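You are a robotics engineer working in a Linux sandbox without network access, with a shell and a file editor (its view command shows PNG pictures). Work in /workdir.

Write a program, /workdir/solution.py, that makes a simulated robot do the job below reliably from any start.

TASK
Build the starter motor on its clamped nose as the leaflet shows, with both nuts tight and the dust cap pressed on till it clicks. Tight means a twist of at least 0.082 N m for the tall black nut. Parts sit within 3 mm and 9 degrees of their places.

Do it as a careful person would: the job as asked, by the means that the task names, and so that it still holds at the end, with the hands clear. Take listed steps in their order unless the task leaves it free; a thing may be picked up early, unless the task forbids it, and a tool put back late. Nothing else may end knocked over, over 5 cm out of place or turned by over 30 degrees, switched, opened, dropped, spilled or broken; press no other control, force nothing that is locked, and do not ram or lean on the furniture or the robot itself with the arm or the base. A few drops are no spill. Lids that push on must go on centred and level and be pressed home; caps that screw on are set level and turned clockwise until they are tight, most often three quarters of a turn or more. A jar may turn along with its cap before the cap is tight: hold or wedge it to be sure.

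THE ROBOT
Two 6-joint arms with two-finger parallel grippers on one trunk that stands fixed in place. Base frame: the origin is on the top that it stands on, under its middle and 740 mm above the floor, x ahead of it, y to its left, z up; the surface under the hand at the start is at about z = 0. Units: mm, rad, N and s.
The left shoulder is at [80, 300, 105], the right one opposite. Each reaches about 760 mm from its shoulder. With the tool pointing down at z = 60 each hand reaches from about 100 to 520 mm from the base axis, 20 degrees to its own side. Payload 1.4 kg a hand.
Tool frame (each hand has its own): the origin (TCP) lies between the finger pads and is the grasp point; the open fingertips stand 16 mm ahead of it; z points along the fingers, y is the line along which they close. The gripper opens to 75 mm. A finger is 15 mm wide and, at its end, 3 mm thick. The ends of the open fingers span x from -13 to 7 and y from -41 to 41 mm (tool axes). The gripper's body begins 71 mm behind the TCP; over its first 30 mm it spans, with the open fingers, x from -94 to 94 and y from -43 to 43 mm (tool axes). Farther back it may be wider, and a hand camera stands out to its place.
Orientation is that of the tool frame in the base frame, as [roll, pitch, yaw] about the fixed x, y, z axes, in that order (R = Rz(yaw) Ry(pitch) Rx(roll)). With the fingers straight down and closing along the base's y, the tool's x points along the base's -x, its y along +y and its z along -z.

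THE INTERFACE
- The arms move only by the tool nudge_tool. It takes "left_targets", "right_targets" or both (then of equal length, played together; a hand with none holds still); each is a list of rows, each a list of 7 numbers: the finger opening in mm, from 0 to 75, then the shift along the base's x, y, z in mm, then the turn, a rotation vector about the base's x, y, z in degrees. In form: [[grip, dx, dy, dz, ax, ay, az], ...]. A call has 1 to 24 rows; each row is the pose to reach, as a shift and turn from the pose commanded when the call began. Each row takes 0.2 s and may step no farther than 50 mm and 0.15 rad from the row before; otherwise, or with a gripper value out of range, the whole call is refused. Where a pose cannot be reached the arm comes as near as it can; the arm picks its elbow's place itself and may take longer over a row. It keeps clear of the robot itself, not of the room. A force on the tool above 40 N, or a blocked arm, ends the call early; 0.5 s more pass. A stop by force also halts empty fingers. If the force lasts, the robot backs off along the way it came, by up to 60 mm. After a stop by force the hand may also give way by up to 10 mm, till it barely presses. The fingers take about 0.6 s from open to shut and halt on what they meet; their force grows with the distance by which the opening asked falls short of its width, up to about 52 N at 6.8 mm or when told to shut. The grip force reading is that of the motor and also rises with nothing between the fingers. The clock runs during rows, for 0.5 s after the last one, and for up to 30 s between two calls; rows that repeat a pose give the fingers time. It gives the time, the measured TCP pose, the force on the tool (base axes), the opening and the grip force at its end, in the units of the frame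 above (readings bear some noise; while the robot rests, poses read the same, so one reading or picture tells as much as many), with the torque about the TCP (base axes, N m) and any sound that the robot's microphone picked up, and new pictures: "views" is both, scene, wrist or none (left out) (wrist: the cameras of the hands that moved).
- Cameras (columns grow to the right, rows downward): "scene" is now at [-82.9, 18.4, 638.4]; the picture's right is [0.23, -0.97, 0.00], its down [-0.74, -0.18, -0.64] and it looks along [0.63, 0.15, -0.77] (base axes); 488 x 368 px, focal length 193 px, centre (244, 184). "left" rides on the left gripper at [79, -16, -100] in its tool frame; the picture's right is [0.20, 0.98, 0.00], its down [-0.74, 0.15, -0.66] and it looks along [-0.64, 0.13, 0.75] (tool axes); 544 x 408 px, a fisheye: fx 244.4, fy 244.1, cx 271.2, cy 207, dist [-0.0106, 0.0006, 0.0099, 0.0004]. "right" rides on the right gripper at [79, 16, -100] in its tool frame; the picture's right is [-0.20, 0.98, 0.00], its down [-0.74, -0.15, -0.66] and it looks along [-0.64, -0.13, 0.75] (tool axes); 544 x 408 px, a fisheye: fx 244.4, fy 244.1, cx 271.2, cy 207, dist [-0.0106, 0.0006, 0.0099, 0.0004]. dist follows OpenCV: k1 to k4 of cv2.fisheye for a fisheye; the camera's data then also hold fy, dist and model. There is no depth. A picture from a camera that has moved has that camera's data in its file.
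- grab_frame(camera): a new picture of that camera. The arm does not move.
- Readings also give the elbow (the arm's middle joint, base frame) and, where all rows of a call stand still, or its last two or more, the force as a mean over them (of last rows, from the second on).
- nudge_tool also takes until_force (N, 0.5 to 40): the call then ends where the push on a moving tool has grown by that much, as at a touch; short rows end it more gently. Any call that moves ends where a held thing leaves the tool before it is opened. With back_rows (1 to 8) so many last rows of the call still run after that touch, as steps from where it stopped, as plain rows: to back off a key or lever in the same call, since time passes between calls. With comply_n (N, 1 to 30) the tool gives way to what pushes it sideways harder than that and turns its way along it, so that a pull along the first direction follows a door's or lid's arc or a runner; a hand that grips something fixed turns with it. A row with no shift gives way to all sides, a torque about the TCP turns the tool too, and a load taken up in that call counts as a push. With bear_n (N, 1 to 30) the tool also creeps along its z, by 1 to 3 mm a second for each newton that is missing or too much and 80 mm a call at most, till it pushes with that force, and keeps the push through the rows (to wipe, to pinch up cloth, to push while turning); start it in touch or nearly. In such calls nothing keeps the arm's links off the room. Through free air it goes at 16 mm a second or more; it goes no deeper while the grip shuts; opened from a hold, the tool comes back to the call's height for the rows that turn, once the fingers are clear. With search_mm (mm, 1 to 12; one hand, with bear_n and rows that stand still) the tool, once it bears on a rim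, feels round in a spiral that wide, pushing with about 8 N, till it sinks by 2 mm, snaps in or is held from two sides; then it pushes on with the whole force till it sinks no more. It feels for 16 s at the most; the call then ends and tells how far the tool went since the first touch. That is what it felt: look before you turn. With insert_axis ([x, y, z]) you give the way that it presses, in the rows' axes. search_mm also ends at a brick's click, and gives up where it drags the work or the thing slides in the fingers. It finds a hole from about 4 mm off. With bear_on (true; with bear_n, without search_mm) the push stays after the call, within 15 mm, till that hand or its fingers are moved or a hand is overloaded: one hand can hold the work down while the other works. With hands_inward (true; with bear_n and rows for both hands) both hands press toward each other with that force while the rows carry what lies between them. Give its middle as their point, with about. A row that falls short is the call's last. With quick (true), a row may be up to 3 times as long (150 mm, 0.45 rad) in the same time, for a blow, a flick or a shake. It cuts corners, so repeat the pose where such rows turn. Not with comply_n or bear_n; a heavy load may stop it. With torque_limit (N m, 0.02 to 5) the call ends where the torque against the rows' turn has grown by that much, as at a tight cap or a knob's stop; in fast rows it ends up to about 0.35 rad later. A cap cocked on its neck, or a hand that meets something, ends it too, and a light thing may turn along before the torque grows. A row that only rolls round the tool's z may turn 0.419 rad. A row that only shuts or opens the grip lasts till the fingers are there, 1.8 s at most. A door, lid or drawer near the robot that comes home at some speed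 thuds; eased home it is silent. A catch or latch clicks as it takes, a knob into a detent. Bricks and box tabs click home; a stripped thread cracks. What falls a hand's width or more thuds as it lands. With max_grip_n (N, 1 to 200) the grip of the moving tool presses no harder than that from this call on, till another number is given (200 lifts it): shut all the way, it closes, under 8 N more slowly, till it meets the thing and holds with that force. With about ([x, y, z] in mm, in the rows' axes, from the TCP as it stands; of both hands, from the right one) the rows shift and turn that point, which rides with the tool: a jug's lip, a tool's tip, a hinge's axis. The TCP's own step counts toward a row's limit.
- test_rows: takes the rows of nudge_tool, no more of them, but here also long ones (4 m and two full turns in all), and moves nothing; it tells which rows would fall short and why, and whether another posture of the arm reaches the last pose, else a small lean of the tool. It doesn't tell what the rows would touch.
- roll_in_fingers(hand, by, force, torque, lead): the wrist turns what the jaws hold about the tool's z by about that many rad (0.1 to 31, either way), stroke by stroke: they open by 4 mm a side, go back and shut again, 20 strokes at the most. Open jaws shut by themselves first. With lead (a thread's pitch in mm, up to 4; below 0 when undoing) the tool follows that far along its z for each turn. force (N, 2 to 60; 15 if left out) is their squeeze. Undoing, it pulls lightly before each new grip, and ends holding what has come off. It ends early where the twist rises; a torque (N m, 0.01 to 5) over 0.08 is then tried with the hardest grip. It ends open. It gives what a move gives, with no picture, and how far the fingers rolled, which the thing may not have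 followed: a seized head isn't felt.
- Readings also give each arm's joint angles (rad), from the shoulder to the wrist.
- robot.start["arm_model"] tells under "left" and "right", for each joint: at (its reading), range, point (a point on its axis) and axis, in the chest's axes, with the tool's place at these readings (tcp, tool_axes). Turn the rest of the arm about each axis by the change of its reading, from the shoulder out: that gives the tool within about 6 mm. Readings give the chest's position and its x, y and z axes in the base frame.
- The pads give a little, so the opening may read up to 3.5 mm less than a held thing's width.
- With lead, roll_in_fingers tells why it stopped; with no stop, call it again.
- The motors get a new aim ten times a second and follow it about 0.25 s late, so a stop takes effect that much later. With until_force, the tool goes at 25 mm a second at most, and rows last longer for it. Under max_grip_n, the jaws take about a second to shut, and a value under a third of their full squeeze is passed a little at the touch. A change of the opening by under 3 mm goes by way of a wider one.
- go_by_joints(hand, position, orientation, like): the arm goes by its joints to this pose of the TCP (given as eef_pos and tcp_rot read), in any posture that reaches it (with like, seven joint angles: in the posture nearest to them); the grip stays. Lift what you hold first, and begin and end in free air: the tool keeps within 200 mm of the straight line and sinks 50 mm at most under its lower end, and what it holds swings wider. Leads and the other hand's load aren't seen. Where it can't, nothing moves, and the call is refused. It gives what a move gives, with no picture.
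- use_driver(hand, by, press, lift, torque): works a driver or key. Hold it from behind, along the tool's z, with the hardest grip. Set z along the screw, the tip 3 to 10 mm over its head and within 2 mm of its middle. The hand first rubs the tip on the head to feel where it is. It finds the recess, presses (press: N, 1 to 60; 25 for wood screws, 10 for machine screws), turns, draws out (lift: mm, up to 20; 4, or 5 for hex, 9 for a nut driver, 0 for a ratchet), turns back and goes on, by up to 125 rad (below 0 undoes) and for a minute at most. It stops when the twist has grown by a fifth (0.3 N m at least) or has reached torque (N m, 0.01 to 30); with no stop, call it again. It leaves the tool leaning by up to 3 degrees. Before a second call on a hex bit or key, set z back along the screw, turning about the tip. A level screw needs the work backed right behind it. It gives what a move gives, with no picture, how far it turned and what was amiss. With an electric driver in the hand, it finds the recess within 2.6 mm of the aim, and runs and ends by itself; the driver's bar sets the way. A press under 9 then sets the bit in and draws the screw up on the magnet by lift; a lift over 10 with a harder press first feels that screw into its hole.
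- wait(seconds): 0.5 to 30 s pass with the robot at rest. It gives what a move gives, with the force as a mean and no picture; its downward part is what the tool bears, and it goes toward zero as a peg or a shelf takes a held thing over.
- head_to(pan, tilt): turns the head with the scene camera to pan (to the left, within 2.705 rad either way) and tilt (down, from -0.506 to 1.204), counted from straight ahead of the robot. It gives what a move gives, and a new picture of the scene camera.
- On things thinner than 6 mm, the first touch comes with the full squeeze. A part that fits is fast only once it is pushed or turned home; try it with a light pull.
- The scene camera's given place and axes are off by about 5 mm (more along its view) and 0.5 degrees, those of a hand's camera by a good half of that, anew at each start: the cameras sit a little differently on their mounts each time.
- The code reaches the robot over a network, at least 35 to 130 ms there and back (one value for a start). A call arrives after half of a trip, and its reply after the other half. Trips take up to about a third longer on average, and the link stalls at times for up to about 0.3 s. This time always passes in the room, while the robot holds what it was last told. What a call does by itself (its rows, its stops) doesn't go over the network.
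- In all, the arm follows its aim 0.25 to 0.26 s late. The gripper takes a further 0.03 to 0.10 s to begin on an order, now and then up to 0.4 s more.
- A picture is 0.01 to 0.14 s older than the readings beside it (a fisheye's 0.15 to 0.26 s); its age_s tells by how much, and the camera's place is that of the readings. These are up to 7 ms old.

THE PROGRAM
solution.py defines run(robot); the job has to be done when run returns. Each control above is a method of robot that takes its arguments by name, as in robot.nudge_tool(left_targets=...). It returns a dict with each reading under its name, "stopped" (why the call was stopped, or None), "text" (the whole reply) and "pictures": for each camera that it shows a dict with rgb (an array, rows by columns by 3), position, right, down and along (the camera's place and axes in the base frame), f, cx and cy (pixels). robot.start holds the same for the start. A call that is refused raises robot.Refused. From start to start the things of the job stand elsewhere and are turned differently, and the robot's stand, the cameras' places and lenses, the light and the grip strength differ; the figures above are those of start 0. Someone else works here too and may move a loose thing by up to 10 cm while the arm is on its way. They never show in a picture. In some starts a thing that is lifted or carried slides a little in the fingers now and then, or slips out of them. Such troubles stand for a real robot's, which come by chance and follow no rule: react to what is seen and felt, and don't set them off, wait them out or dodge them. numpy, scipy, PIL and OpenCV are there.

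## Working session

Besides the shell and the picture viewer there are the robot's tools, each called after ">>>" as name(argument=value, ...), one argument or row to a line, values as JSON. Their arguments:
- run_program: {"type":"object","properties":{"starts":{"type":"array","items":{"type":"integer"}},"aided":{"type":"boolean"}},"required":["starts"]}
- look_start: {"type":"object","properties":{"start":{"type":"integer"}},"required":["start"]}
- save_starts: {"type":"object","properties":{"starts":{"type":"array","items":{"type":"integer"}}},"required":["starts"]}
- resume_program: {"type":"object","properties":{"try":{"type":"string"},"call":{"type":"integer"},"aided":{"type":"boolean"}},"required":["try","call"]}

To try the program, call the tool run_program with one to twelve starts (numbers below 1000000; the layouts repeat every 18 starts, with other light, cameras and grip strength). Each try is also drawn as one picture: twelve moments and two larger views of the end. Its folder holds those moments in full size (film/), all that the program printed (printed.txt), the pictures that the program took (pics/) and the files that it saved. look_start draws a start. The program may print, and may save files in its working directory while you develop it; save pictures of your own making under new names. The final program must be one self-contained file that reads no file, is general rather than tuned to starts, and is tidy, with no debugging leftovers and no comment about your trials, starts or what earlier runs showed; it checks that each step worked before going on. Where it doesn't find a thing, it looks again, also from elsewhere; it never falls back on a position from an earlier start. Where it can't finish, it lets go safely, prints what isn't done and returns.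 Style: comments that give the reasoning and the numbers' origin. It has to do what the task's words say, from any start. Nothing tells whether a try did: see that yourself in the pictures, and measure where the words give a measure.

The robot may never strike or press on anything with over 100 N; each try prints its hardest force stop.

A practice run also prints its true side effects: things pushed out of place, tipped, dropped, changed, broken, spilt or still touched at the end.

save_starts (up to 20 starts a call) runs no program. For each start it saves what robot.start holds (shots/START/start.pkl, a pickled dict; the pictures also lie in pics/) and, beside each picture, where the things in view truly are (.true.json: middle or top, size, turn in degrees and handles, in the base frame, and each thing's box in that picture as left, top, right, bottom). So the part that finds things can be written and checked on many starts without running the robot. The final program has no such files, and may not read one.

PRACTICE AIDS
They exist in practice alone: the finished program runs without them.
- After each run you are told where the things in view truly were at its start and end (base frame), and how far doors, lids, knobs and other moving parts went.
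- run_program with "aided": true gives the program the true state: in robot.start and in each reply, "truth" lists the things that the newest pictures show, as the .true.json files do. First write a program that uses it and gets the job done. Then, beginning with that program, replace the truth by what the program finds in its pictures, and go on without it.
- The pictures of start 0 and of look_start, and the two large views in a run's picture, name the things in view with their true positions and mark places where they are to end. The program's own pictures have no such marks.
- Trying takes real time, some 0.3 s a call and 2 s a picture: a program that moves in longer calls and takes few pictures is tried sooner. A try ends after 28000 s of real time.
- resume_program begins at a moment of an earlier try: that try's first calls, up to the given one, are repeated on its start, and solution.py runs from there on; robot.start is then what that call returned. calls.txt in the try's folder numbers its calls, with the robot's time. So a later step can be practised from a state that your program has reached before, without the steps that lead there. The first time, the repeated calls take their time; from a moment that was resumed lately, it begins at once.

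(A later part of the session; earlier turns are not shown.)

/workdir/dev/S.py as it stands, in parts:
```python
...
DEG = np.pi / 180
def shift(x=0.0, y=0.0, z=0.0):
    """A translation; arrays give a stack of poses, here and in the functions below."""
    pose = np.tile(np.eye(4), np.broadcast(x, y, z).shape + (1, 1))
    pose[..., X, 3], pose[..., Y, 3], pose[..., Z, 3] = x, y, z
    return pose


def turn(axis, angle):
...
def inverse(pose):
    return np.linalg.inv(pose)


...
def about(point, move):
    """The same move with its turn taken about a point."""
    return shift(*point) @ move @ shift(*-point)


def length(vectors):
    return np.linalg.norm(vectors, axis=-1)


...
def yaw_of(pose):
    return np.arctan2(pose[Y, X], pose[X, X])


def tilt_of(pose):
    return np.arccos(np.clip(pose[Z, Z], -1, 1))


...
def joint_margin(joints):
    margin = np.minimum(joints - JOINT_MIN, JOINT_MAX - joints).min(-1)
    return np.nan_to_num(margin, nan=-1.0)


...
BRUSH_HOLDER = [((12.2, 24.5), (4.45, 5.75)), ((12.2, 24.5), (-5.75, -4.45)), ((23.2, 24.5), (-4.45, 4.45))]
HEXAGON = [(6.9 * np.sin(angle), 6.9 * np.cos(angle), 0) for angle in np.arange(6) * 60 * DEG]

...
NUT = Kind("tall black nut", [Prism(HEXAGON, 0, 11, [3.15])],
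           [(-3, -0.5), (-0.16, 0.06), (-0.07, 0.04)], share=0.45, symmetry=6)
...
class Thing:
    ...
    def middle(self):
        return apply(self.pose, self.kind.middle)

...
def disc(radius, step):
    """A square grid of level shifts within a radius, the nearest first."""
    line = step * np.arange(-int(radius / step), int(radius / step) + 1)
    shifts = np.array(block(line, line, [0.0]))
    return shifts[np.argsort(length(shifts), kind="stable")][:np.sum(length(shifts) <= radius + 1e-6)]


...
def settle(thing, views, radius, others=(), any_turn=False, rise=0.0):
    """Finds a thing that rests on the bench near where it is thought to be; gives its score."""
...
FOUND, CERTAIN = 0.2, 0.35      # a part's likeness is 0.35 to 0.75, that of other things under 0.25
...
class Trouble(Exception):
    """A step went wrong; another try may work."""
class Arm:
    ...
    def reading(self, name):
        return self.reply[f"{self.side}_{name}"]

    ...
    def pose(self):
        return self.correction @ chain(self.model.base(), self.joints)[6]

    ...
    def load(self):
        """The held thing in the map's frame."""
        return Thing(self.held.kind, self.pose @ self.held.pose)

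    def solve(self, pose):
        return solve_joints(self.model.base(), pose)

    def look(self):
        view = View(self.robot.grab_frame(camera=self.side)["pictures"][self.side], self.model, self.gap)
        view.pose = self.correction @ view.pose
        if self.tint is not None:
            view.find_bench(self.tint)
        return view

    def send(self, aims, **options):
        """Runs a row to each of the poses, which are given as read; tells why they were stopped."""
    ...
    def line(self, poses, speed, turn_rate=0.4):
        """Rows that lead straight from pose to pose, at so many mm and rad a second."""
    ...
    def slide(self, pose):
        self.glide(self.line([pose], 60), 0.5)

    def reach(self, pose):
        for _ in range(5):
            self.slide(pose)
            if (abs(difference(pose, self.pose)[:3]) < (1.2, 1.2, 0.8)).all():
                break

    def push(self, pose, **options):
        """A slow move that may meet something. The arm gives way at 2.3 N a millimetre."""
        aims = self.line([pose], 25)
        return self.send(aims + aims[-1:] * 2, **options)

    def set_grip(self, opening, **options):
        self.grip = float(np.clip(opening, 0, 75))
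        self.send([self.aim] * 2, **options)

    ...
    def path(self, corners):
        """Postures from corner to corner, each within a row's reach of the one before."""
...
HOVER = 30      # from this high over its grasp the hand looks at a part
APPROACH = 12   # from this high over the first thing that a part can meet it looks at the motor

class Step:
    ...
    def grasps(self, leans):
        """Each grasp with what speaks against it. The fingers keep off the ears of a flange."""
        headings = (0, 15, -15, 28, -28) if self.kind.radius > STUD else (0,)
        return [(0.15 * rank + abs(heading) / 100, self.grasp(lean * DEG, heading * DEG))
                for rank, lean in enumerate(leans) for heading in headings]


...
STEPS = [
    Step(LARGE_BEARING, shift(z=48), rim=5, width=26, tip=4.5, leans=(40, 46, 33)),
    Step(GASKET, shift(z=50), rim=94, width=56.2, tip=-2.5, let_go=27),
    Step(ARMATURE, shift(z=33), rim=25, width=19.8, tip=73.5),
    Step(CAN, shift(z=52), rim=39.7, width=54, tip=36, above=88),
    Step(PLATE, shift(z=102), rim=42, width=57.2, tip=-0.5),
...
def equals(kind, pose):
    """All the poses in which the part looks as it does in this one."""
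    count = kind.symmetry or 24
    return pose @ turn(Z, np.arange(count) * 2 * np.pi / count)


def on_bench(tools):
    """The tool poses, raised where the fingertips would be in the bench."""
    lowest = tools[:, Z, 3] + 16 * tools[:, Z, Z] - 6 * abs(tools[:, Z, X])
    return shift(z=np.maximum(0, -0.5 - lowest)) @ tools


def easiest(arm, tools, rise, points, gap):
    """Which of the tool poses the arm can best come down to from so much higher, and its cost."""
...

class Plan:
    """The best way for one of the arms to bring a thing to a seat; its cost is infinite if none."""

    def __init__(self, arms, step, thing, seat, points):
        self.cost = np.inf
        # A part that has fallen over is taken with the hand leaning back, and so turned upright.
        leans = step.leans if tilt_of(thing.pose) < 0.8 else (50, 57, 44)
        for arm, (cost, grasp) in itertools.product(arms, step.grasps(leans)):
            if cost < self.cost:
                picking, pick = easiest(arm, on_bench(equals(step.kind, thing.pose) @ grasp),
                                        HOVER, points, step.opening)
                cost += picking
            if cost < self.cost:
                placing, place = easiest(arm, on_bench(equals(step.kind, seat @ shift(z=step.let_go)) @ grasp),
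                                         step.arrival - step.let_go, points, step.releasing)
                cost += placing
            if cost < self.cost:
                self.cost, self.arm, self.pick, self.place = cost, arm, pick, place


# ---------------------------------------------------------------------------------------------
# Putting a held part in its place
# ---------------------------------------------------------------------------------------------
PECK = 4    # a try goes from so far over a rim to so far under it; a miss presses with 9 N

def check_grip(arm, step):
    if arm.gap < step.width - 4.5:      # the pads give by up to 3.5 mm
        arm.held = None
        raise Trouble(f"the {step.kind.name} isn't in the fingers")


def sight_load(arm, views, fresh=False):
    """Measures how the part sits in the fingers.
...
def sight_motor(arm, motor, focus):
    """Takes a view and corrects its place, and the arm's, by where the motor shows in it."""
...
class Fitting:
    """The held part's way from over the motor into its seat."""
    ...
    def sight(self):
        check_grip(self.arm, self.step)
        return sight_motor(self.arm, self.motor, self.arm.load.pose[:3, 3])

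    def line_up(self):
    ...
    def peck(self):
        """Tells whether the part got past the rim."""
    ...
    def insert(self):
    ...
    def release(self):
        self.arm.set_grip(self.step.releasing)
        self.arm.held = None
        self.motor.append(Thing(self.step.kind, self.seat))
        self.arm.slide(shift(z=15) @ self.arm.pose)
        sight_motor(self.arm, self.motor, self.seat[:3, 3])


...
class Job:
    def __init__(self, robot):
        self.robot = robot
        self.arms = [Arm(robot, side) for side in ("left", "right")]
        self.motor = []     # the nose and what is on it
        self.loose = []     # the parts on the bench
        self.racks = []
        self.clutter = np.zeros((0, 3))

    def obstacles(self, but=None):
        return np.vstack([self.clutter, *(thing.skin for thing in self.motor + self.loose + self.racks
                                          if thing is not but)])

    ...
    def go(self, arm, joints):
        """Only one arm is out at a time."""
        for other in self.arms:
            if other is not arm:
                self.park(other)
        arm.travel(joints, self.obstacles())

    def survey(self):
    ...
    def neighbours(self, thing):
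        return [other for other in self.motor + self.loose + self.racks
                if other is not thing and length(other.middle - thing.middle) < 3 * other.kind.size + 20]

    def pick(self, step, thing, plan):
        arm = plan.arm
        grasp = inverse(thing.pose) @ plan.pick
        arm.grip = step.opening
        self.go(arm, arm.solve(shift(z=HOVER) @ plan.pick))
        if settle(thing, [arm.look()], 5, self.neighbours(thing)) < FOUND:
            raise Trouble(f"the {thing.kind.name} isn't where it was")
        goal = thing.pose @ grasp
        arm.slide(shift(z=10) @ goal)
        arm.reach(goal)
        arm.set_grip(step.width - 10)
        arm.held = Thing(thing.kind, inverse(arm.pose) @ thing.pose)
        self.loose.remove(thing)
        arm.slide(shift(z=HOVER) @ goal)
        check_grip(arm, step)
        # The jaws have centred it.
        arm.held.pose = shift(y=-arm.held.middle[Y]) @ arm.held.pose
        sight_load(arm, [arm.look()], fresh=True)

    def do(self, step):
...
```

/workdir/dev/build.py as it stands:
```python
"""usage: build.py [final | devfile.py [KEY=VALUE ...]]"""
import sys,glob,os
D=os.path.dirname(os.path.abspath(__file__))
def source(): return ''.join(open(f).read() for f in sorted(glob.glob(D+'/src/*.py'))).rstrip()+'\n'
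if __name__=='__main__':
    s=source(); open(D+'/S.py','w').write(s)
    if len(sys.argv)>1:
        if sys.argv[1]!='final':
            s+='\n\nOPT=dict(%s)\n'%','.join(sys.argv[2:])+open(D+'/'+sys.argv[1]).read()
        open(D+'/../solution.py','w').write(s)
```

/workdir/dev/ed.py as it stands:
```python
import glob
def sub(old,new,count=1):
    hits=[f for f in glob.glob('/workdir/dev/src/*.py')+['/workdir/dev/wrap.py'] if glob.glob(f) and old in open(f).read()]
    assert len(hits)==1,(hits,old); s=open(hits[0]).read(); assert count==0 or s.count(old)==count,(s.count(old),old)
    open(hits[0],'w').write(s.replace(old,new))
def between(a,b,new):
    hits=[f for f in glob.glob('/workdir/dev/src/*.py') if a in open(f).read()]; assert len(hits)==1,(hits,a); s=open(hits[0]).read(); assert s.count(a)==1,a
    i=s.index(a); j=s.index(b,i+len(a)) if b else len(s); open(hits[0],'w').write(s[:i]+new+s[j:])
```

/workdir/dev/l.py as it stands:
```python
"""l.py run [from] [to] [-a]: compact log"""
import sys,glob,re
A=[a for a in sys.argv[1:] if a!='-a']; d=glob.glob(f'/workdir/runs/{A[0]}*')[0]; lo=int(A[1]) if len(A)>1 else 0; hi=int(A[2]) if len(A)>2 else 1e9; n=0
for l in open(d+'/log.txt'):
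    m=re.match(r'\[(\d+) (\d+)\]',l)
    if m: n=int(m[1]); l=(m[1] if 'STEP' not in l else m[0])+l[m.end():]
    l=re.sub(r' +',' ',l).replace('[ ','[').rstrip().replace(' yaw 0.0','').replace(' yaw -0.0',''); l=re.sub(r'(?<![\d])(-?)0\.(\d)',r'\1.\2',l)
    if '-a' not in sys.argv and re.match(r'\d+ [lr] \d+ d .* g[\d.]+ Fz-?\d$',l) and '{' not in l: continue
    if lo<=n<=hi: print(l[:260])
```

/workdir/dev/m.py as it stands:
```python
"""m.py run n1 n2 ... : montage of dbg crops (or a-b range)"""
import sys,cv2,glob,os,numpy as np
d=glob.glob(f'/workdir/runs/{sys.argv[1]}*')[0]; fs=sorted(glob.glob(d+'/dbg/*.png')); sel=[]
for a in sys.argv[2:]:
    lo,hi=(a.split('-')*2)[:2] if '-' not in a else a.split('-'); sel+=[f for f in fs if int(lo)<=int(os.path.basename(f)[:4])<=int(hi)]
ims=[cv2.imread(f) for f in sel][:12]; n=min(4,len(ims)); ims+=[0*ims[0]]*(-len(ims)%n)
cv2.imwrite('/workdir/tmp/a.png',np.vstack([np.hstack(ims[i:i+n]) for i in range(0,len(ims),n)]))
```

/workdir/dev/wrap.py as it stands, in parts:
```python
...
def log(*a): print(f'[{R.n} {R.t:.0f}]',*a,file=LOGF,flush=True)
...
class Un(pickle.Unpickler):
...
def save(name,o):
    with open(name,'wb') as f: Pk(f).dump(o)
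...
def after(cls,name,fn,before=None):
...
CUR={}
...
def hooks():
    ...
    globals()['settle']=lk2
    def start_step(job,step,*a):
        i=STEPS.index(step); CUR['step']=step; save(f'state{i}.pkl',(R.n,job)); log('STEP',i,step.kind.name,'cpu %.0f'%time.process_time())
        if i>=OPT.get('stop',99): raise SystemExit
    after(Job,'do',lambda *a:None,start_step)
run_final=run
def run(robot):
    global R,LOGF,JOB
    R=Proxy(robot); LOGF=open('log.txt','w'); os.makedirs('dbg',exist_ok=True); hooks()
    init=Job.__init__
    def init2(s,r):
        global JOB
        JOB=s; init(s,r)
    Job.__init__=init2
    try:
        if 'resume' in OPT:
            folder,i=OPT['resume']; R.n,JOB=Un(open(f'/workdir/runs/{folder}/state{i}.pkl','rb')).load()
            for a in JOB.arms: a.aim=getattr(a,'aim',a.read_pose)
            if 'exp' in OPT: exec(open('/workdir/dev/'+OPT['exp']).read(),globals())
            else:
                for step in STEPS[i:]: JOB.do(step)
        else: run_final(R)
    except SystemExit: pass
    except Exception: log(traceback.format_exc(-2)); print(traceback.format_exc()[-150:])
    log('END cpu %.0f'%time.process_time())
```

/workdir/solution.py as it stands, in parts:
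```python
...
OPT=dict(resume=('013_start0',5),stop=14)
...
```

```bash
cd /workdir/dev; cat > /tmp/e.py <<'EOF'
import sys; sys.path.insert(0,'/workdir/dev')
from ed import *
between('class Plan:',None,'''class Plan:
    """The best way for one of the arms to carry a thing to a goal, to which it comes down from so
    much higher. Its cost is infinite if there is none."""

    def __init__(self, arms, step, thing, goal, rise, points):
        self.step, self.thing, self.goal, self.rise, self.cost = step, thing, goal, rise, np.inf
        # A part that has fallen over is taken with the hand leaning back, and so turned upright.
        leans = step.leans if tilt_of(thing.pose) < 0.8 else (50, 57, 44)
        if goal[Z, 3] == 0 and leans is step.leans:
            leans = ANY_LEAN
        for arm, (cost, grasp) in itertools.product(arms, step.grasps(leans)):
            if cost < self.cost:
                picking, pick = easiest(arm, on_bench(equals(step.kind, thing.pose) @ grasp),
                                        HOVER, points, step.opening)
                cost += picking
            if cost < self.cost:
                placing, place = easiest(arm, on_bench(equals(step.kind, goal) @ grasp),
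                                         rise, points, step.releasing)
                cost += placing
            if cost < self.cost:
                self.cost, self.arm, self.pick, self.place = cost, arm, pick, place


''')
sub('''APPROACH = 12   #''','''ANY_LEAN = (25, 32, 18, 40, 10, 47, 0, -12)
APPROACH = 12   #''')
between('    def pick(self, step, thing, plan):',None,'''    def direct_plan(self, step, thing, points):
        goal = self.motor[0].pose @ step.seat @ shift(z=step.let_go)
        return Plan(self.arms, step, thing, goal, step.arrival - step.let_go, points)

    def relay_plans(self, steps, thing):
        """Ways to a free spot of the bench from where the thing can be taken to a seat."""
        points, kind = self.obstacles(thing), thing.kind
        spots = shift(*self.motor[0].pose[:2, 3] * (0, 0.5) + (290, 0))[:3, 3] + disc(200, 45)
        spots = [spot for spot in spots if length((points - spot)[:, :2]).min() > kind.radius + 30]
        for spot, yaw in itertools.product(spots[:12], np.arange(3 if kind.symmetry == 2 else 1) * np.pi / 3):
            stopover = Thing(kind, shift(*spot) @ turn(Z, yaw))
            onward = min(self.direct_plan(step, stopover, points).cost for step in steps)
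            if onward < np.inf:
                plan = Plan(self.arms, steps[0], thing, stopover.pose, HOVER, points)
                plan.cost += onward
                if plan.cost < np.inf:
                    yield plan

    def choose(self):
        """The plan for the next part. Parts that are alike may go in in any order."""
        steps = [step for step in self.to_do if step.kind is self.to_do[0].kind]
        things = [thing for thing in self.loose if thing.kind is steps[0].kind]
        plans = [self.direct_plan(step, thing, self.obstacles(thing)) for step in steps for thing in things]
        if all(plan.cost == np.inf for plan in plans):
            plans = [plan for thing in things for plan in itertools.islice(self.relay_plans(steps, thing), 4)]
        if not plans:
            raise Trouble(f"no hand can get at the {steps[0].kind.name}")
        return min(plans, key=lambda plan: plan.cost)

    def pick(self, plan):
        arm, step, thing = plan.arm, plan.step, plan.thing
        grasp = inverse(thing.pose) @ plan.pick
        arm.grip = step.opening
        self.go(arm, arm.solve(shift(z=HOVER) @ plan.pick))
        if settle(thing, [arm.look()], 5, self.neighbours(thing)) < FOUND:
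            raise Trouble(f"the {thing.kind.name} isn't where it was")
        goal = thing.pose @ grasp
        arm.slide(shift(z=10) @ goal)
        arm.reach(goal)
        arm.set_grip(step.width - 10)
        arm.held = Thing(thing.kind, inverse(arm.pose) @ thing.pose)
        self.loose.remove(thing)
        arm.slide(shift(z=HOVER) @ goal)
        check_grip(arm, step)
        # The jaws have centred it.
        arm.held.pose = shift(y=-arm.held.middle[Y]) @ arm.held.pose
        sight_load(arm, [arm.look()], fresh=True)

    def put_down(self, plan):
        arm = plan.arm
        check_grip(arm, plan.step)
        sight_load(arm, [arm.look()])
        rest = shift(*plan.goal[:3, 3]) @ turn(Z, yaw_of(arm.load.pose))
        goal = on_bench(rest @ inverse(arm.held.pose)[None])[0]
        arm.slide(shift(z=6) @ goal)
        arm.push(shift(z=-1) @ goal)
        arm.set_grip(plan.step.opening)
        self.loose.append(Thing(arm.held.kind, rest))
        arm.held = None
        arm.slide(shift(z=HOVER) @ goal)

    def advance(self):
        plan = self.choose()
        self.pick(plan)
        self.go(plan.arm, plan.arm.solve(shift(z=plan.rise) @ plan.place))
        if plan.goal[Z, 3] == 0:
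            self.put_down(plan)
            return
        fitting = Fitting(plan.arm, plan.step, self.motor)
        fitting.insert()
        fitting.release()
        self.to_do.remove(plan.step)


def run(robot):
    job = Job(robot)
    job.survey()
    while job.to_do:
        job.advance()
''')
sub('''        self.racks = []
''','''        self.racks = []
        self.to_do = list(STEPS)
''')
s=open('wrap.py').read()
i=s.index('    def start_step'); j=s.index('run_final=run')
s=s[:i]+'''    def start_step(job,*a):
        i=17-len(job.to_do); save(f'state{R.n}.pkl',(R.n,job)); log('STEP',i,job.to_do[0].kind.name,'cpu %.0f'%time.process_time())
        if i>=OPT.get('stop',99): raise SystemExit
    after(Job,'advance',lambda *a:None,start_step)
    def chosen(p,b,job):
        CUR['step']=p.step; log('   plan',STEPS.index(p.step),p.arm.side,'cost %.1f lean %.0f'%(p.cost,180-tilt_of(p.place)/DEG),'RELAY %s'%p.goal[:2,3] if p.goal[2,3]==0 else '')
    after(Job,'choose',chosen)
'''+s[j:]
s=s.replace('''            for a in JOB.arms: a.aim=getattr(a,'aim',a.read_pose)
''','''            if not hasattr(JOB,'to_do'): JOB.to_do=STEPS[i:]
''').replace("for step in STEPS[i:]: JOB.do(step)","while JOB.to_do: JOB.advance()")
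open('wrap.py','w').write(s)
EOF
python /tmp/e.py; cat > t.py <<'EOF'
from dv import *
import os
class R: pass
def job_for(s):
    M,V,tr=pickle.load(open(f'../tmp/S{s}.pkl','rb'))
    K,P=pickle.load(open(f'../tmp/K{s}.pkl','rb')); K=[Thing(BY[n],p) for n,p in K]
    r=R(); r.start=pickle.load(open(f'../runs/006_start{s}/log.pkl','rb'))[0]; J=Job(r)
    for a in J.arms: a.model=M[a.side]
    J.motor=K[:1]; J.clutter=P; ks=[st.kind for st in STEPS]; J.loose=[t for t in K if t.kind in ks]; J.racks=[t for t in K[1:] if t.kind not in ks]
    return J
if __name__=='__main__':
  for s in map(int,sys.argv[1:]):
    J=job_for(s); o=[]; t0=time.time()
    while J.to_do:
        try: p=J.choose()
        except Trouble:
            st=J.to_do.pop(0); o.append(st.kind.name.split()[-1][:3]+':XX%s'%[t.middle[:2].round().tolist() for t in J.loose if t.kind is st.kind]); J.motor.append(Thing(st.kind,J.motor[0].pose@st.seat)); continue
        J.loose.remove(p.thing); relay=p.goal[2,3]==0
        if relay or p.cost>.8: o.append(p.step.kind.name.split()[-1][:3]+':%s%.1f/%.0f'%(p.arm.side[0],p.cost,180-tilt_of(p.place)/DEG)+'R'*int(relay))
        if relay: J.loose.append(Thing(p.thing.kind,p.goal))
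        else: J.to_do.remove(p.step); J.motor.append(Thing(p.step.kind,J.motor[0].pose@p.step.seat))
    print(s,round(time.time()-t0),*o)
EOF
export OMP_NUM_THREADS=1; python t.py 0 1 2 3 4 5 6 7 8 9 10 11; python build.py wrap.py "resume=('017_start0',7)" stop=14
```

```text
0 8 bea:l1.8/46 gas:l4.1/18 bru:l1.1/18 bru:r1.2/18 bru:r2.2/18 bru:XX[[542.0, -153.0]] bea:r1.7/32 nut:r0.8/25 nut:l0.9/25
1 10 bea:l1.8/46 gas:XX[[172.0, 249.0]] bru:r1.2/18 bru:l1.3/10 bru:l1.7/32 bru:l2.6/40R bru:l1.7/18 bea:r1.7/32 nut:l0.9/25 nut:r1.2/25
2 7 bea:r2.2/46 gas:l1.7/10 pla:l1.1/25 bru:l1.1/18 bru:l1.5/18 bru:r1.9/32 bru:r2.4/40R bru:l1.9/18 bea:l1.9/40 nut:l0.9/32 nut:l1.0/32
3 9 bea:l2.0/46 gas:XX[[223.0, 287.0]] bru:l1.1/18 bru:r1.2/18 bru:l1.8/32 bru:r1.9/32 bea:r1.9/40 nut:r1.2/32 nut:XX[[501.0, 122.0]]
4 7 bea:l1.8/46 gas:l4.3/18 bru:l1.1/18 bru:r1.2/18 bru:r1.9/32 bru:l2.3/18 bea:l1.8/32 nut:r1.2/25
5 6 bea:l1.8/46 gas:l4.4/18 bru:r1.1/18 bru:l1.2/18 bru:r1.7/32 bru:l2.1/18 bea:r1.8/32
6 7 bea:r2.0/46 gas:l4.3/18 pla:r0.8/25 bru:r1.2/18 bru:r2.1/18 bru:l2.9/12R bru:l1.1/18 bru:r5.6/47R bru:l1.7/32 bea:r1.7/32 nut:l1.3/40
7 23 bea:r1.9/46 gas:l4.4/18 pla:l1.1/25 bru:r1.2/18 bru:r2.0/18 bru:XX[[408.0, 25.0], [604.0, -223.0]] bru:XX[[408.0, 25.0], [604.0, -223.0]] bea:XX[] nut:r0.9/25 nut:r1.0/25 cap:r0.9/40
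8 31 bea:XX[[210.0, 482.0]] gas:l1.5/10 pla:l5.2/40 bru:l1.2/18 bru:l1.4/10 bru:XX[[281.0, 378.0], [469.0, 299.0]] bru:XX[[281.0, 378.0], [469.0, 299.0]] cov:l1.5/18 bea:l1.7/32 nut:l0.8/25
9 8 bea:r2.0/46 gas:r5.7/18 arm:XX[] pla:l4.3/47R pla:l1.0/25 bru:l1.1/18 bru:r1.1/18 bru:l1.8/32 bru:r4.9/32 bea:r1.7/32 nut:r0.9/25
10 10 bea:r2.9/46 gas:r4.2/25R gas:l4.1/18 pla:r0.8/25 bru:r1.2/18 bru:l1.3/18 bru:r1.8/32 bru:r2.2/25R bru:l2.0/18 cov:l0.9/25 bea:r1.8/40 nut:l0.8/25
11 7 bea:r2.0/46 gas:l4.1/18 pla:l0.8/25 bru:l1.1/18 bru:r1.4/18 bru:l1.8/32 bru:r1.8/32 bea:r1.7/32 nut:r3.3/47R/workdir/dev/S.py:1118: RuntimeWarning: divide by zero encountered in scalar divide
  behind = min(3.6, (self.kind.prisms[0].top - self.tip) / 2 / np.tan(lean)) if self.tip < 0 else 3.6
```

>>> resume_program(
  try="017_start0",
  call=231,
)

```text
start 0: the program ran to its end; ended at 569 s after 202 calls; force stops 0; side effects: none; picture: runs/018_start0/film.png
truly, at the start (base frame, mm): large black bearing middle [139.0, 47.0, 5.0], turned 107.0 degrees; green starter gasket middle [299.0, 285.0, 12.0], turned -53.0 degrees; starter armature middle [449.0, 260.0, 54.0], turned -116.0 degrees; black magnet can middle [179.0, 196.0, 25.0], turned -141.0 degrees; brown brush plate middle [285.0, 155.0, 5.0], turned -111.0 degrees; carbon brush middle [530.0, -155.0, 8.0], turned -92.0 degrees; carbon brush middle [506.0, -309.0, 8.0], turned -94.0 degrees; alloy end cover middle [383.0, -115.0, 14.0], turned 37.0 degrees; small blue bearing middle [459.0, -254.0, 5.0], turned 140.0 degrees; steel stud washer middle [258.0, -92.0, 15.0], turned -62.0 degrees; steel stud washer middle [278.0, -131.0, 15.0], turned -62.0 degrees; tall black nut middle [404.0,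 111.0, 6.0], turned -113.0 degrees; tall black nut middle [594.0, -311.0, 6.0], turned -128.0 degrees; orange dust cap middle [303.0, -259.0, 7.0], turned -56.0 degrees; armature holder middle [378.0, 185.0, 16.0], turned -90.0 degrees; gasket rest middle [299.0, 285.0, 6.0], turned -53.0 degrees
truly, at the end (base frame, mm): green starter gasket middle [348.0, 30.0, 51.0], turned -89.0 degrees; starter armature middle [348.0, 30.0, 86.0], turned -116.0 degrees; black magnet can middle [349.0, 30.0, 77.0], turned -156.0 degrees; brown brush plate middle [348.0, 30.0, 107.0], turned -90.0 degrees; alloy end cover middle [348.0, 30.0, 119.0], turned 90.0 degrees; small blue bearing middle [348.0, 30.0, 133.0], turned -131.0 degrees; steel stud washer middle [348.0, 66.0, 129.0], turned -14.0 degrees; steel stud washer middle [348.0, -6.0, 129.0], turned -32.0 degrees; tall black nut middle [404.0, 111.0, 6.0], turned -113.0 degrees; tall black nut middle [594.0, -311.0, 6.0], turned -128.0 degrees; orange dust cap middle [303.0, -259.0, 7.0], turned -56.0 degrees; pegged washer holder middle [258.0, -92.0, 9.0], turned -62.0 degrees; armature holder middle [378.0, 185.0, 16.0], turned -90.0 degrees; starter leaflet middle [595.0, 100.0, 133.0], turned -89.0 degrees; copper lighting coil middle [263.0, -360.0, 15.0], turned 174.0 degrees; green charging coil middle [263.0, -430.0, 15.0], turned -177.0 degrees
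```

```bash
cd /workdir/dev; python l.py 018; grep -h "^t\b" -r /dev/null; tail -3 ../runs/018_start0/calls.txt | cut -c1-200
```

```text
[231 0] STEP 7 carbon brush cpu 0
231 plan 8 right cost 1.6 lean 18
233 like carbon brush [518.8 -305.4 7.4] [-.3 .6 .0] -2 score .65
241 load [2.2 .3 -.0] [-.1 -.0 -1.4] s56
243 line_up m1.8/35 [.7 .2 18.9]
245 line_up m.2/36 [-.1 -.6 8.3]
247 peck m.3/36 [-.1 -.6 2.3]
249 sink m.6/34 [-.3 -.6 .4]
252 advance m1.0/35
[252 340] STEP 8 carbon brush cpu 2
252 plan 7 right cost 1.9 lean 32 RELAY [245.0 15.7]
254 like carbon brush [542.9 -153.8 7.4] [.3 -1.4 .0] 3 score .52
259 load [2.3 .2 -.1] [-.1 -.2 -1.6] s49
[265 364] STEP 8 carbon brush cpu 5
265 plan 7 left cost 1.3 lean 18
269 like carbon brush [246.6 12.1 7.4] [1.6 -3.6 .0] 2 score .65
275 load [-.5 .4 -.0] [.1 -.1 .9] s56
277 line_up m1.7/34 [-3.4 -1.2 14.6]
279 line_up m1.2/37 [-.6 -.4 13.5]
281 line_up m.7/37 [-.4 -.4 13.4]
283 line_up m.5/38 [-.4 -.4 13.5]
284 l 4 d [-.3 -.4 -8.1] 0 g6.7 Fz16
285 peck m1.2/37 [-.0 -.4 13.3] rot[-1.1 .1 .6]
287 line_up m1.3/35 [6.2 -1.2 18.1]
289 line_up m.9/33 [.8 -1.3 10.1]
291 line_up m1.2/36 [.8 -.9 10.2]
293 line_up m.3/34 [.7 1.3 9.2]
295 peck m1.0/33 [1.1 1.3 4.9]
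298 line_up m.8/34 [5.8 .8 19.1]
300 line_up m.5/37 [.2 .6 9.1]
302 peck m.8/34 [.2 -.0 1.7]
304 sink m.6/36 [.3 -.2 -.1]
307 advance m.3/36
[307 411] STEP 9 red thrust washer cpu 8
307 plan 9 left cost .5 lean 25
309 like red thrust washer [251.7 -53.2 15.0] [1.3 -1.4 .0] 0 score .34
318 load [1.0 .5 -.0] [.0 .4 .0] s47
320 line_up m1.6/37 [-1.4 .4 34.8]
322 line_up m.3/36 [-2.1 -.1 23.9]
324 line_up m.4/39 [-.3 -.1 24.4]
326 peck m.5/36 [-.1 -.1 16.0]
328 sink m.7/38 [-.5 -.1 11.7]
331 sink m.5/37 [-1.6 .1 7.6]
334 advance m.4/38
[334 440] STEP 10 alloy end cover cpu 10
334 plan 10 right cost .4 lean 25
337 like alloy end cover [394.8 -112.8 13.2] [-.4 .9 .0] -0 score .40
342 load [.8 .7 .3] [.0 -.1 .0] s48
344 line_up m3.1/39 [-1.6 -.6 29.4]
346 line_up m.7/37 [-.4 -.8 24.2]
348 peck m.2/41 [-.9 .0 16.0]
349 r 5 d [-.3 .3 -14.9] 0 {'until_force': 9} g56.2 Fz2
351 sink m.6/43 [-.2 -.4 .2]
354 advance m1.2/40
[354 469] STEP 11 small blue bearing cpu 14
354 plan 11 right cost 1.7 lean 32
356 like small blue bearing [471.3 -251.0 4.5] [-2.7 .4 .0] 0 score .44
361 load [.9 .7 -.0] [.0 .6 .0] s41
363 line_up m1.6/41 [-1.8 -1.5 23.6]
365 line_up m1.0/41 [-.4 .4 15.0]
367 peck m.3/43 [-.2 .2 8.3]
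368 r 4 d [-.1 .1 -7.0] 0 {'until_force': 9} g20.2 Fz2
370 sink m.4/42 [.5 -.1 -.0]
373 advance m.5/42
[373 496] STEP 12 steel stud washer cpu 16
373 plan 12 left cost .5 lean 25
377 like steel stud washer [270.0 -93.2 15.0] [-.8 -2.5 .0] 0 score .52
384 load [1.4 .5 .0] [-.0 -.1 -.0] s45
386 line_up m1.7/46 [-.4 .4 28.1]
388 line_up m.3/43 [-.8 .3 19.2]
390 peck m.8/45 [.1 .1 12.8]
392 sink m.2/45 [.3 -.1 10.0]
395 sink m.4/46 [.4 -.3 9.1]
398 sink m.9/45 [1.2 -.3 9.8]
401 sink m.8/45 [.1 -.1 8.7]
404 advance m.4/44
[404 538] STEP 13 steel stud washer cpu 21
404 plan 13 left cost .5 lean 25
406 like steel stud washer [294.1 -132.8 15.0] [3.0 -3.4 .0] 0 score .37
415 load [.0 .5 -.0] [-.0 -.1 -.0] s35
417 line_up m1.2/46 [.2 -.9 26.1]
419 line_up m.4/46 [-1.8 .6 19.8]
421 line_up m.3/47 [-1.3 .3 20.0]
423 line_up m.1/47 [-1.4 .3 20.1]
425 peck m.1/45 [.6 -.4 13.6]
427 sink m.2/44 [.2 -.4 10.8]
430 sink m.3/45 [.1 -.3 8.2]
433 advance m.5/45
[433 569] STEP 14 tall black nut cpu 24
433 END cpu 24
431 567.9 s nudge_tool
432 569.3 s nudge_tool
433 569.4 s grab_frame
```

View /workdir/runs/018_start0/film.png

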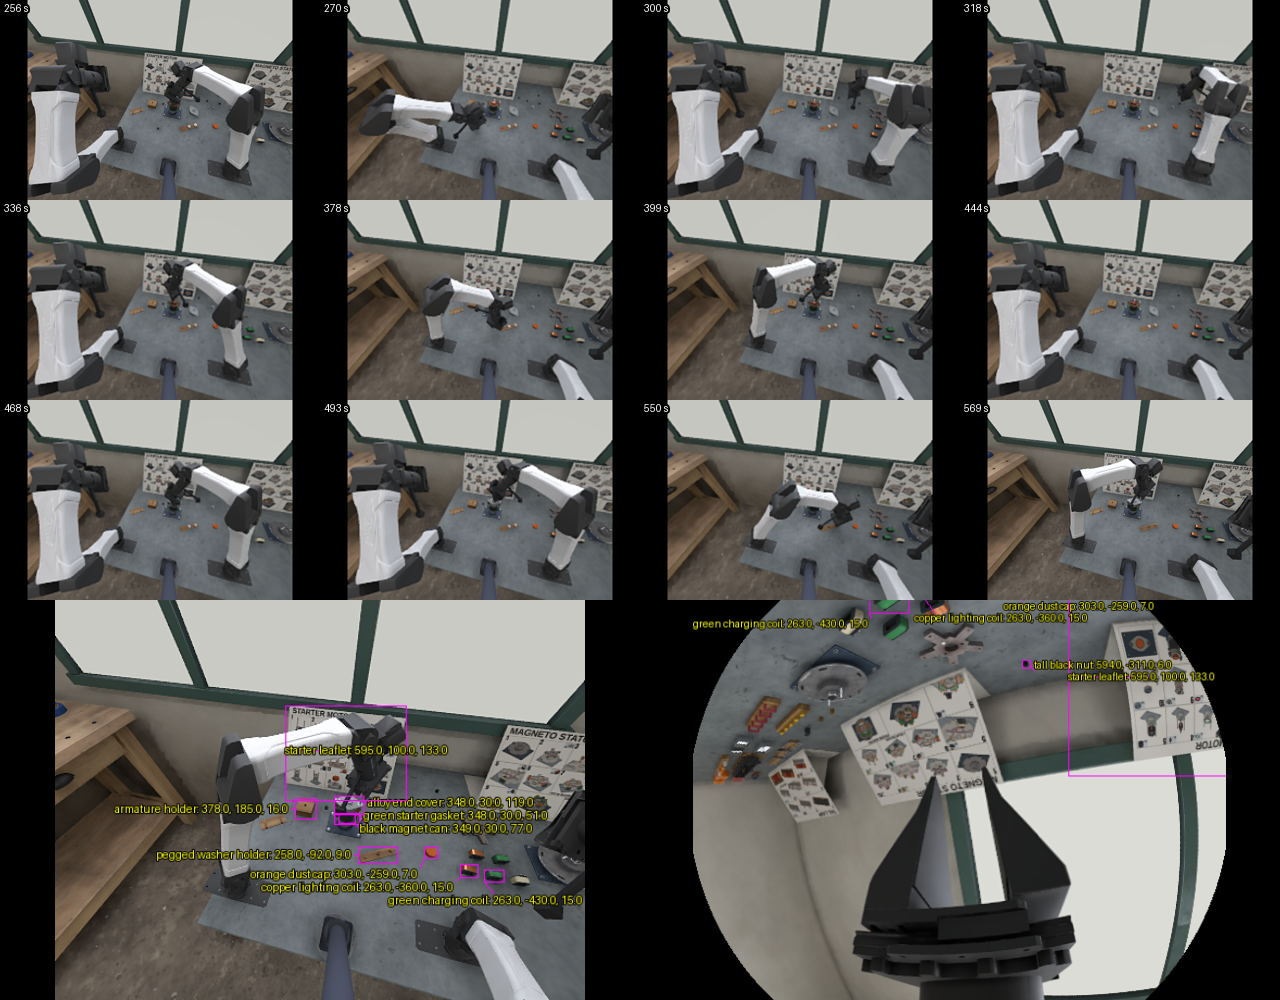

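```bash
cd /workdir/dev; rm -f ../tmp/a.png; python m.py 018 277 285 291 307 309 331 334 354 373 401 404 433
```

```text
(no output)
```

View /workdir/tmp/a.png

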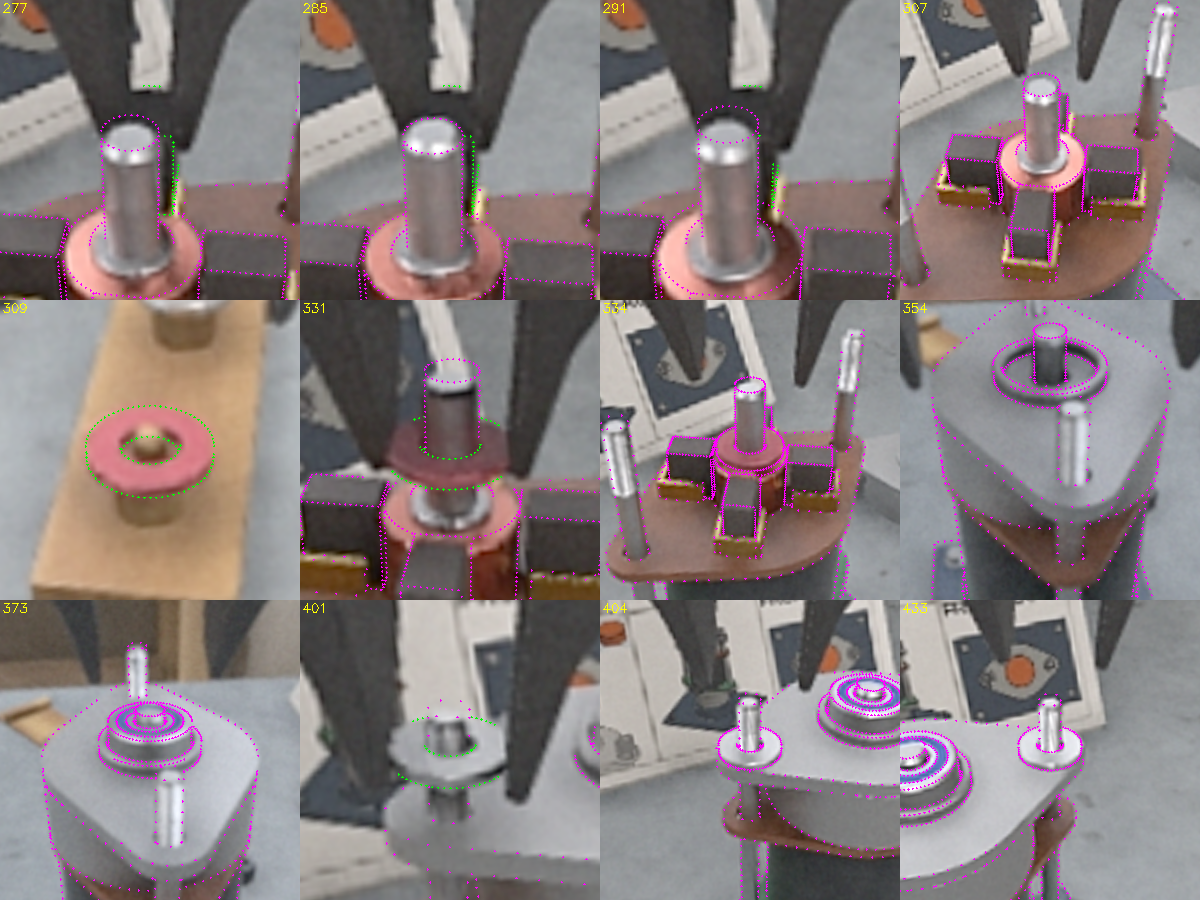

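```bash
cd /workdir/dev; cat > x.py <<'EOF'
job=JOB; plan=job.choose(); arm=plan.arm; job.pick(plan)
job.go(arm, arm.solve(shift(z=plan.rise) @ plan.place))
f=Fitting(arm,plan.step,job.motor); c=f.seat[:3,3]
for lean in (25,32,40):
  for h in (0,14,26):
    A=np.arange(-180,180,5)
    m=joint_margin(arm.solve(shift(*c)@shift(z=h)@turn(Z,A*DEG)@plan.step.grasp(lean*DEG,0)))
    log('lean',lean,'h',h,A[m>.05].min(initial=999),A[m>.05].max(initial=-999))
log('heading',yaw_of(arm.pose@turn(Y,np.pi))/DEG)
f.line_up()
save('stateN.pkl',(R.n,job))
log('peck',f.peck())
for i in range(4):
    h=f.height
    arm.push(f.onward(h-3.5)); f.sight()
    if f.height>h-1.5: break
for i in range(3):
    arm.send(arm.line([about(c,turn(Z,-a*DEG))@f.onward(f.height-2.5) for a in (10,20)],60)); log(arm.reply['text'][:300],arm.reading('wrist_torque')); f.sight()
log('pull'); arm.push(f.onward(f.height+3)); f.sight()
EOF
python build.py wrap.py "resume=('018_start0',433)" "exp='x.py'"
```

```text
(no output)
```

>>> resume_program(
  try="018_start0",
  call=433,
)

```text
start 0: the program ran to its end; ended at 601 s after 21 calls; force stops 0; side effects: sm nut1 is still touched; picture: runs/019_start0/film.png
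truly, at the start (base frame, mm): large black bearing middle [139.0, 47.0, 5.0], turned 107.0 degrees; green starter gasket middle [299.0, 285.0, 12.0], turned -53.0 degrees; starter armature middle [449.0, 260.0, 54.0], turned -116.0 degrees; black magnet can middle [179.0, 196.0, 25.0], turned -141.0 degrees; brown brush plate middle [285.0, 155.0, 5.0], turned -111.0 degrees; carbon brush middle [530.0, -155.0, 8.0], turned -92.0 degrees; carbon brush middle [506.0, -309.0, 8.0], turned -94.0 degrees; alloy end cover middle [383.0, -115.0, 14.0], turned 37.0 degrees; small blue bearing middle [459.0, -254.0, 5.0], turned 140.0 degrees; steel stud washer middle [258.0, -92.0, 15.0], turned -62.0 degrees; steel stud washer middle [278.0, -131.0, 15.0], turned -62.0 degrees; tall black nut middle [404.0, 111.0, 6.0], turned -113.0 degrees; tall black nut middle [594.0, -311.0, 6.0], turned -128.0 degrees; orange dust cap middle [303.0, -259.0, 7.0], turned -56.0 degrees; armature holder middle [378.0, 185.0, 16.0], turned -90.0 degrees; gasket rest middle [299.0, 285.0, 6.0], turned -53.0 degrees
truly, at the end (base frame, mm): green starter gasket middle [348.0, 30.0, 51.0], turned -89.0 degrees; starter armature middle [348.0, 30.0, 86.0], turned -116.0 degrees; black magnet can middle [349.0, 30.0, 77.0], turned -156.0 degrees; brown brush plate middle [348.0, 30.0, 107.0], turned -90.0 degrees; alloy end cover middle [348.0, 30.0, 119.0], turned 90.0 degrees; small blue bearing middle [348.0, 30.0, 133.0], turned -131.0 degrees; steel stud washer middle [348.0, 66.0, 129.0], turned -14.0 degrees; steel stud washer middle [348.0, -6.0, 129.0], turned -32.0 degrees; tall black nut middle [404.0, 111.0, 6.0], turned -113.0 degrees; tall black nut middle [348.0,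 -6.0, 147.0], turned -152.0 degrees; orange dust cap middle [303.0, -259.0, 7.0], turned -56.0 degrees; pegged washer holder middle [258.0, -92.0, 9.0], turned -62.0 degrees; armature holder middle [378.0, 185.0, 16.0], turned -90.0 degrees; starter leaflet middle [595.0, 100.0, 133.0], turned -89.0 degrees; gasket rest middle [299.0, 285.0, 6.0], turned -53.0 degrees; copper lighting coil middle [263.0, -360.0, 15.0], turned 174.0 degrees
r=f(*a,**k)
  File "solution.py", line 979, in send
    raise Trouble(f"the {self.side} arm fell short")
<run_path>.Trouble: the right arm fell short
```

```bash
cd /workdir/dev; python l.py 019 0 999 -a
```

```text
433 plan 15 right cost .8 lean 25
434 l 19 d [-141.4 342.2 115.6] 52 g20.2 Fz2
435 r 20 d [385.8 42.1 -232.8] 23 g24.2 Fz-1
436 like tall black nut [608.0 -306.6 5.5] [.3 1.5 .0] 16 score .52
437 r 6 d [.3 1.4 -20.7] 16 g24.2 Fz1
438 r 3 d [-.1 .1 -9.7] 0 g24.2 Fz1
439 r 2 d [.0 .0 .0] 0 g12.5 Fz-0
440 r 5 d [-.1 .1 29.9] 0 g12.5 Fz-2
441 load [2.1 .6 -.0] [.0 .2 -.9] s38
442 r 22 d [-242.3 289.6 130.0] 32 g12.5 Fz2
442 lean 25 h 0 -25 115
442 lean 25 h 14 -20 110
442 lean 25 h 26 -15 100
442 lean 32 h 0 -30 115
442 lean 32 h 14 -25 110
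442 lean 32 h 26 -20 110
442 lean 40 h 0 -30 115
442 lean 40 h 14 -25 115
442 lean 40 h 26 -25 110
442 heading 30.77977322139826
443 line_up m1.8/42 [2.0 .2 25.0]
444 r 3 d [-1.6 -.7 -7.0] 1 g12.5 Fz3
445 line_up m.2/42 [.0 -.4 17.6]
446 r 4 d [-.1 .2 -7.7] 0 g12.5 Fz4
447 peck m.9/41 [-.8 -.7 12.4]
447 peck False
448 r 3 d [1.4 1.5 -1.5] 0 g12.5 Fz-1
449 <module> m.6/41 [-1.9 .1 13.0]
450 r 6 d [.4 1.6 1.3] 20 g12.5 Fz-3
450 t: 597.1
left_eef_pos: [210.9, 347.0, 280.6]
left_tcp_rot: [-3.138, .803, -2.819]
left_wrist_force: [1.0, .2, .5]
left_wrist_torque: [.04, -.03, .07]
left_finger_gap: 20.2
left_grasp_force: .1
left_joint angles: [-.283, -.749, .0, 1.759, 1.328, 1.595, .028]
left_elbow: [-93.1, 254.9, 298. [.05, -.04, .04]
451 <module> m.6/42 [-.0 .5 13.1] rot[-.5 -.0 -19.7]
452 r 6 d [.7 .5 1.4] 20 g12.5 Fz-5
452 t: 599.1
left_eef_pos: [210.9, 347.1, 280.6]
left_tcp_rot: [-3.138, .803, -2.819]
left_wrist_force: [.2, -1.0, .5]
left_wrist_torque: [.04, -.02, .04]
left_finger_gap: 20.2
left_grasp_force: .1
left_joint angles: [-.284, -.749, .0, 1.759, 1.328, 1.595, .028]
left_elbow: [-93.1, 254.9, 298 [.03, .0, .08]
453 <module> m.8/43 [-.1 .0 13.2] rot[-1.1 -.0 20.4]
454 Traceback (most recent call last):
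 File "solution.py", line 1534, in g
 r=f(*a,**k)
 File "solution.py", line 979, in send
 raise Trouble(f"the {self.side} arm fell short")
<run_path>.Trouble: the right arm fell short

454 END cpu 3
```

```bash
cd /workdir/dev; rm -f ../tmp/a.png; python m.py 019 436-453; grep -h -i '"tall black nut"' -A22 ../shots/0/pics/000_scene.true.json | tr -d ' \n' | cut -c1-500; ls ../runs/019_start0; cat ../runs/019_start0/printed.txt | tail -5
```

```text
{"time_s":0.0,"things":[{"name":"largeblackbearing","centre":[139.0,47.0,5.0],"size":[26.0,26.0,10.0],"yaw":107.0,"tilt":0,"foot_top_z":[0.0,10.0],"box":[248,253,256,262]},{"name":"greenstartergasket","centre":[299.0,285.0,12.0],"size":[87.0,56.0,2.0],"yaw":-53.0,"tilt":0,"foot_top_z":[11.0,13.0],"box":[189,197,211,209]},{"name":"starterarmature","centre":[449.0,260.0,54.0],"size":[37.0,37.0,107.0],"yaw":-116.0,"tilt":0,"foot_top_z":[0.0,107.0],"box":[213,160,223,178]},{"name":"blackmagnetcan","
calls.txt
dbg
film
film.png
log.txt
pics
printed.txt
solution.py
stateN.pkl
r=f(*a,**k)
  File "solution.py", line 979, in send
    raise Trouble(f"the {self.side} arm fell short")
<run_path>.Trouble: the right arm fell short
```

View /workdir/tmp/a.png

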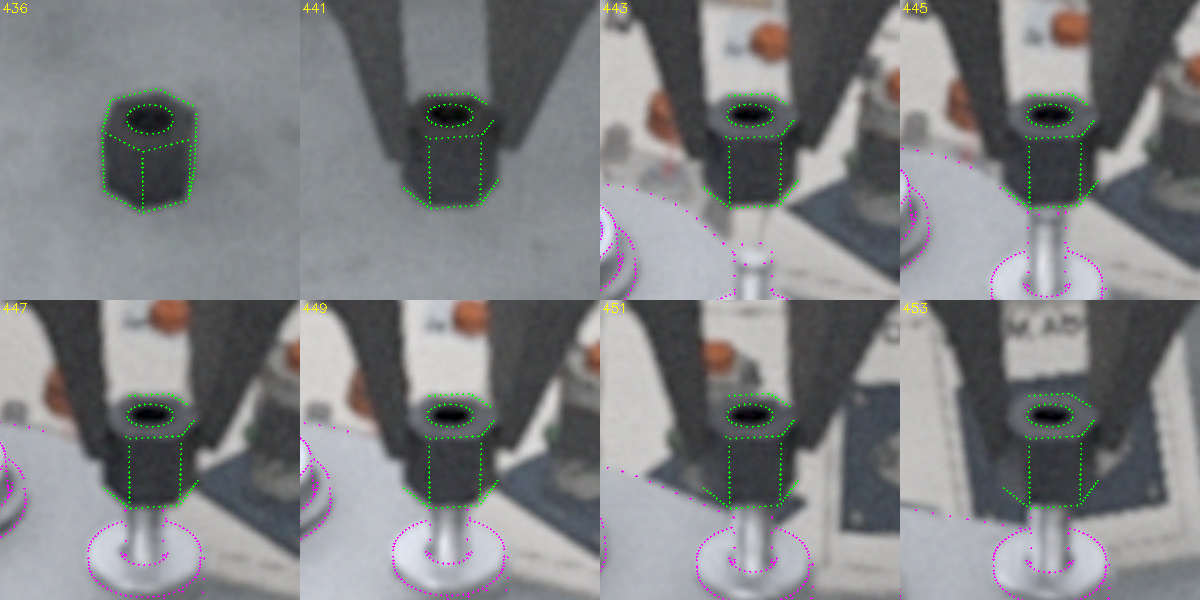

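```bash
cd /workdir/dev; python - <<'EOF'
import json
for t in json.load(open('../shots/0/pics/000_scene.true.json'))['things']:
    if any(k in t['name'] for k in('nut','cap','brush','washer','cover','bearing')): print({k:v for k,v in t.items() if k not in('box','centre','yaw','tilt')})
from ed import *
sub("[(6.9 * np.sin(angle), 6.9 * np.cos(angle), 0)","[(6.9 * np.cos(angle), 6.9 * np.sin(angle), 0)")
EOF
cat > x.py <<'EOF'
job=JOB
for t in job.loose:
    if t.kind is NUT: t.pose=t.pose@turn(Z,30*DEG)
for s in STEPS[14:16]: s.leans=(32,)
plan=job.choose(); arm=plan.arm; job.pick(plan); st=plan.step
f=Fitting(arm,plan.step,job.motor); c=f.seat[:3,3]
def hand(h,a): return shift(*c)@shift(z=h)@turn(Z,a*DEG)@inverse(arm.held.pose@turn(Z,round(yaw_of(inverse(arm.held.pose)@turn(Y,np.pi))/(60*DEG))*60*DEG))
job.go(arm, arm.solve(hand(26,105)))
f.seat=shift(*c)@turn(Z,105*DEG); st.kind.symmetry=6
f.line_up()
log('peck',f.peck())
save('stateN.pkl',(R.n,job)); log('saved')
for k in range(5):
    h=f.height
    r=arm.send(arm.line([hand(h-3,a) for a in [105,105,*range(98,-16,-7),-15,-15]],250,.7),torque_limit=0.12); log(r,arm.reading('wrist_torque')*100); f.sight()
    h=f.height
    arm.push(hand(h+2,-15)); f.sight()
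    arm.push(hand(h,-15))
    arm.set_grip(22)
    arm.send(arm.line([hand(h,a) for a in [*range(-14,106,7),105,105]],250,.7)); v=sight_motor(arm,job.motor,c)
    arm.set_grip(2); f.sight()
EOF
python build.py wrap.py "resume=('018_start0',433)" "exp='x.py'"
```

```text
{'name': 'large black bearing', 'size': [26.0, 26.0, 10.0], 'foot_top_z': [0.0, 10.0]}
{'name': 'brown brush plate', 'size': [87.0, 57.0, 9.0], 'foot_top_z': [0.0, 9.0]}
{'name': 'carbon brush', 'size': [12.0, 8.0, 15.0], 'foot_top_z': [0.0, 15.0]}
{'name': 'carbon brush', 'size': [12.0, 8.0, 15.0], 'foot_top_z': [0.0, 15.0]}
{'name': 'alloy end cover', 'size': [90.0, 57.0, 27.0], 'foot_top_z': [0.0, 27.0]}
{'name': 'small blue bearing', 'size': [22.0, 22.0, 9.0], 'foot_top_z': [0.0, 9.0]}
{'name': 'steel stud washer', 'size': [17.0, 16.0, 2.0], 'foot_top_z': [14.0, 16.0]}
{'name': 'steel stud washer', 'size': [17.0, 16.0, 2.0], 'foot_top_z': [14.0, 16.0]}
{'name': 'tall black nut', 'size': [12.0, 14.0, 11.0], 'foot_top_z': [0.0, 11.0]}
{'name': 'tall black nut', 'size': [12.0, 14.0, 11.0], 'foot_top_z': [0.0, 11.0]}
{'name': 'orange dust cap', 'size': [33.0, 33.0, 14.0], 'foot_top_z': [0.0, 14.0]}
```

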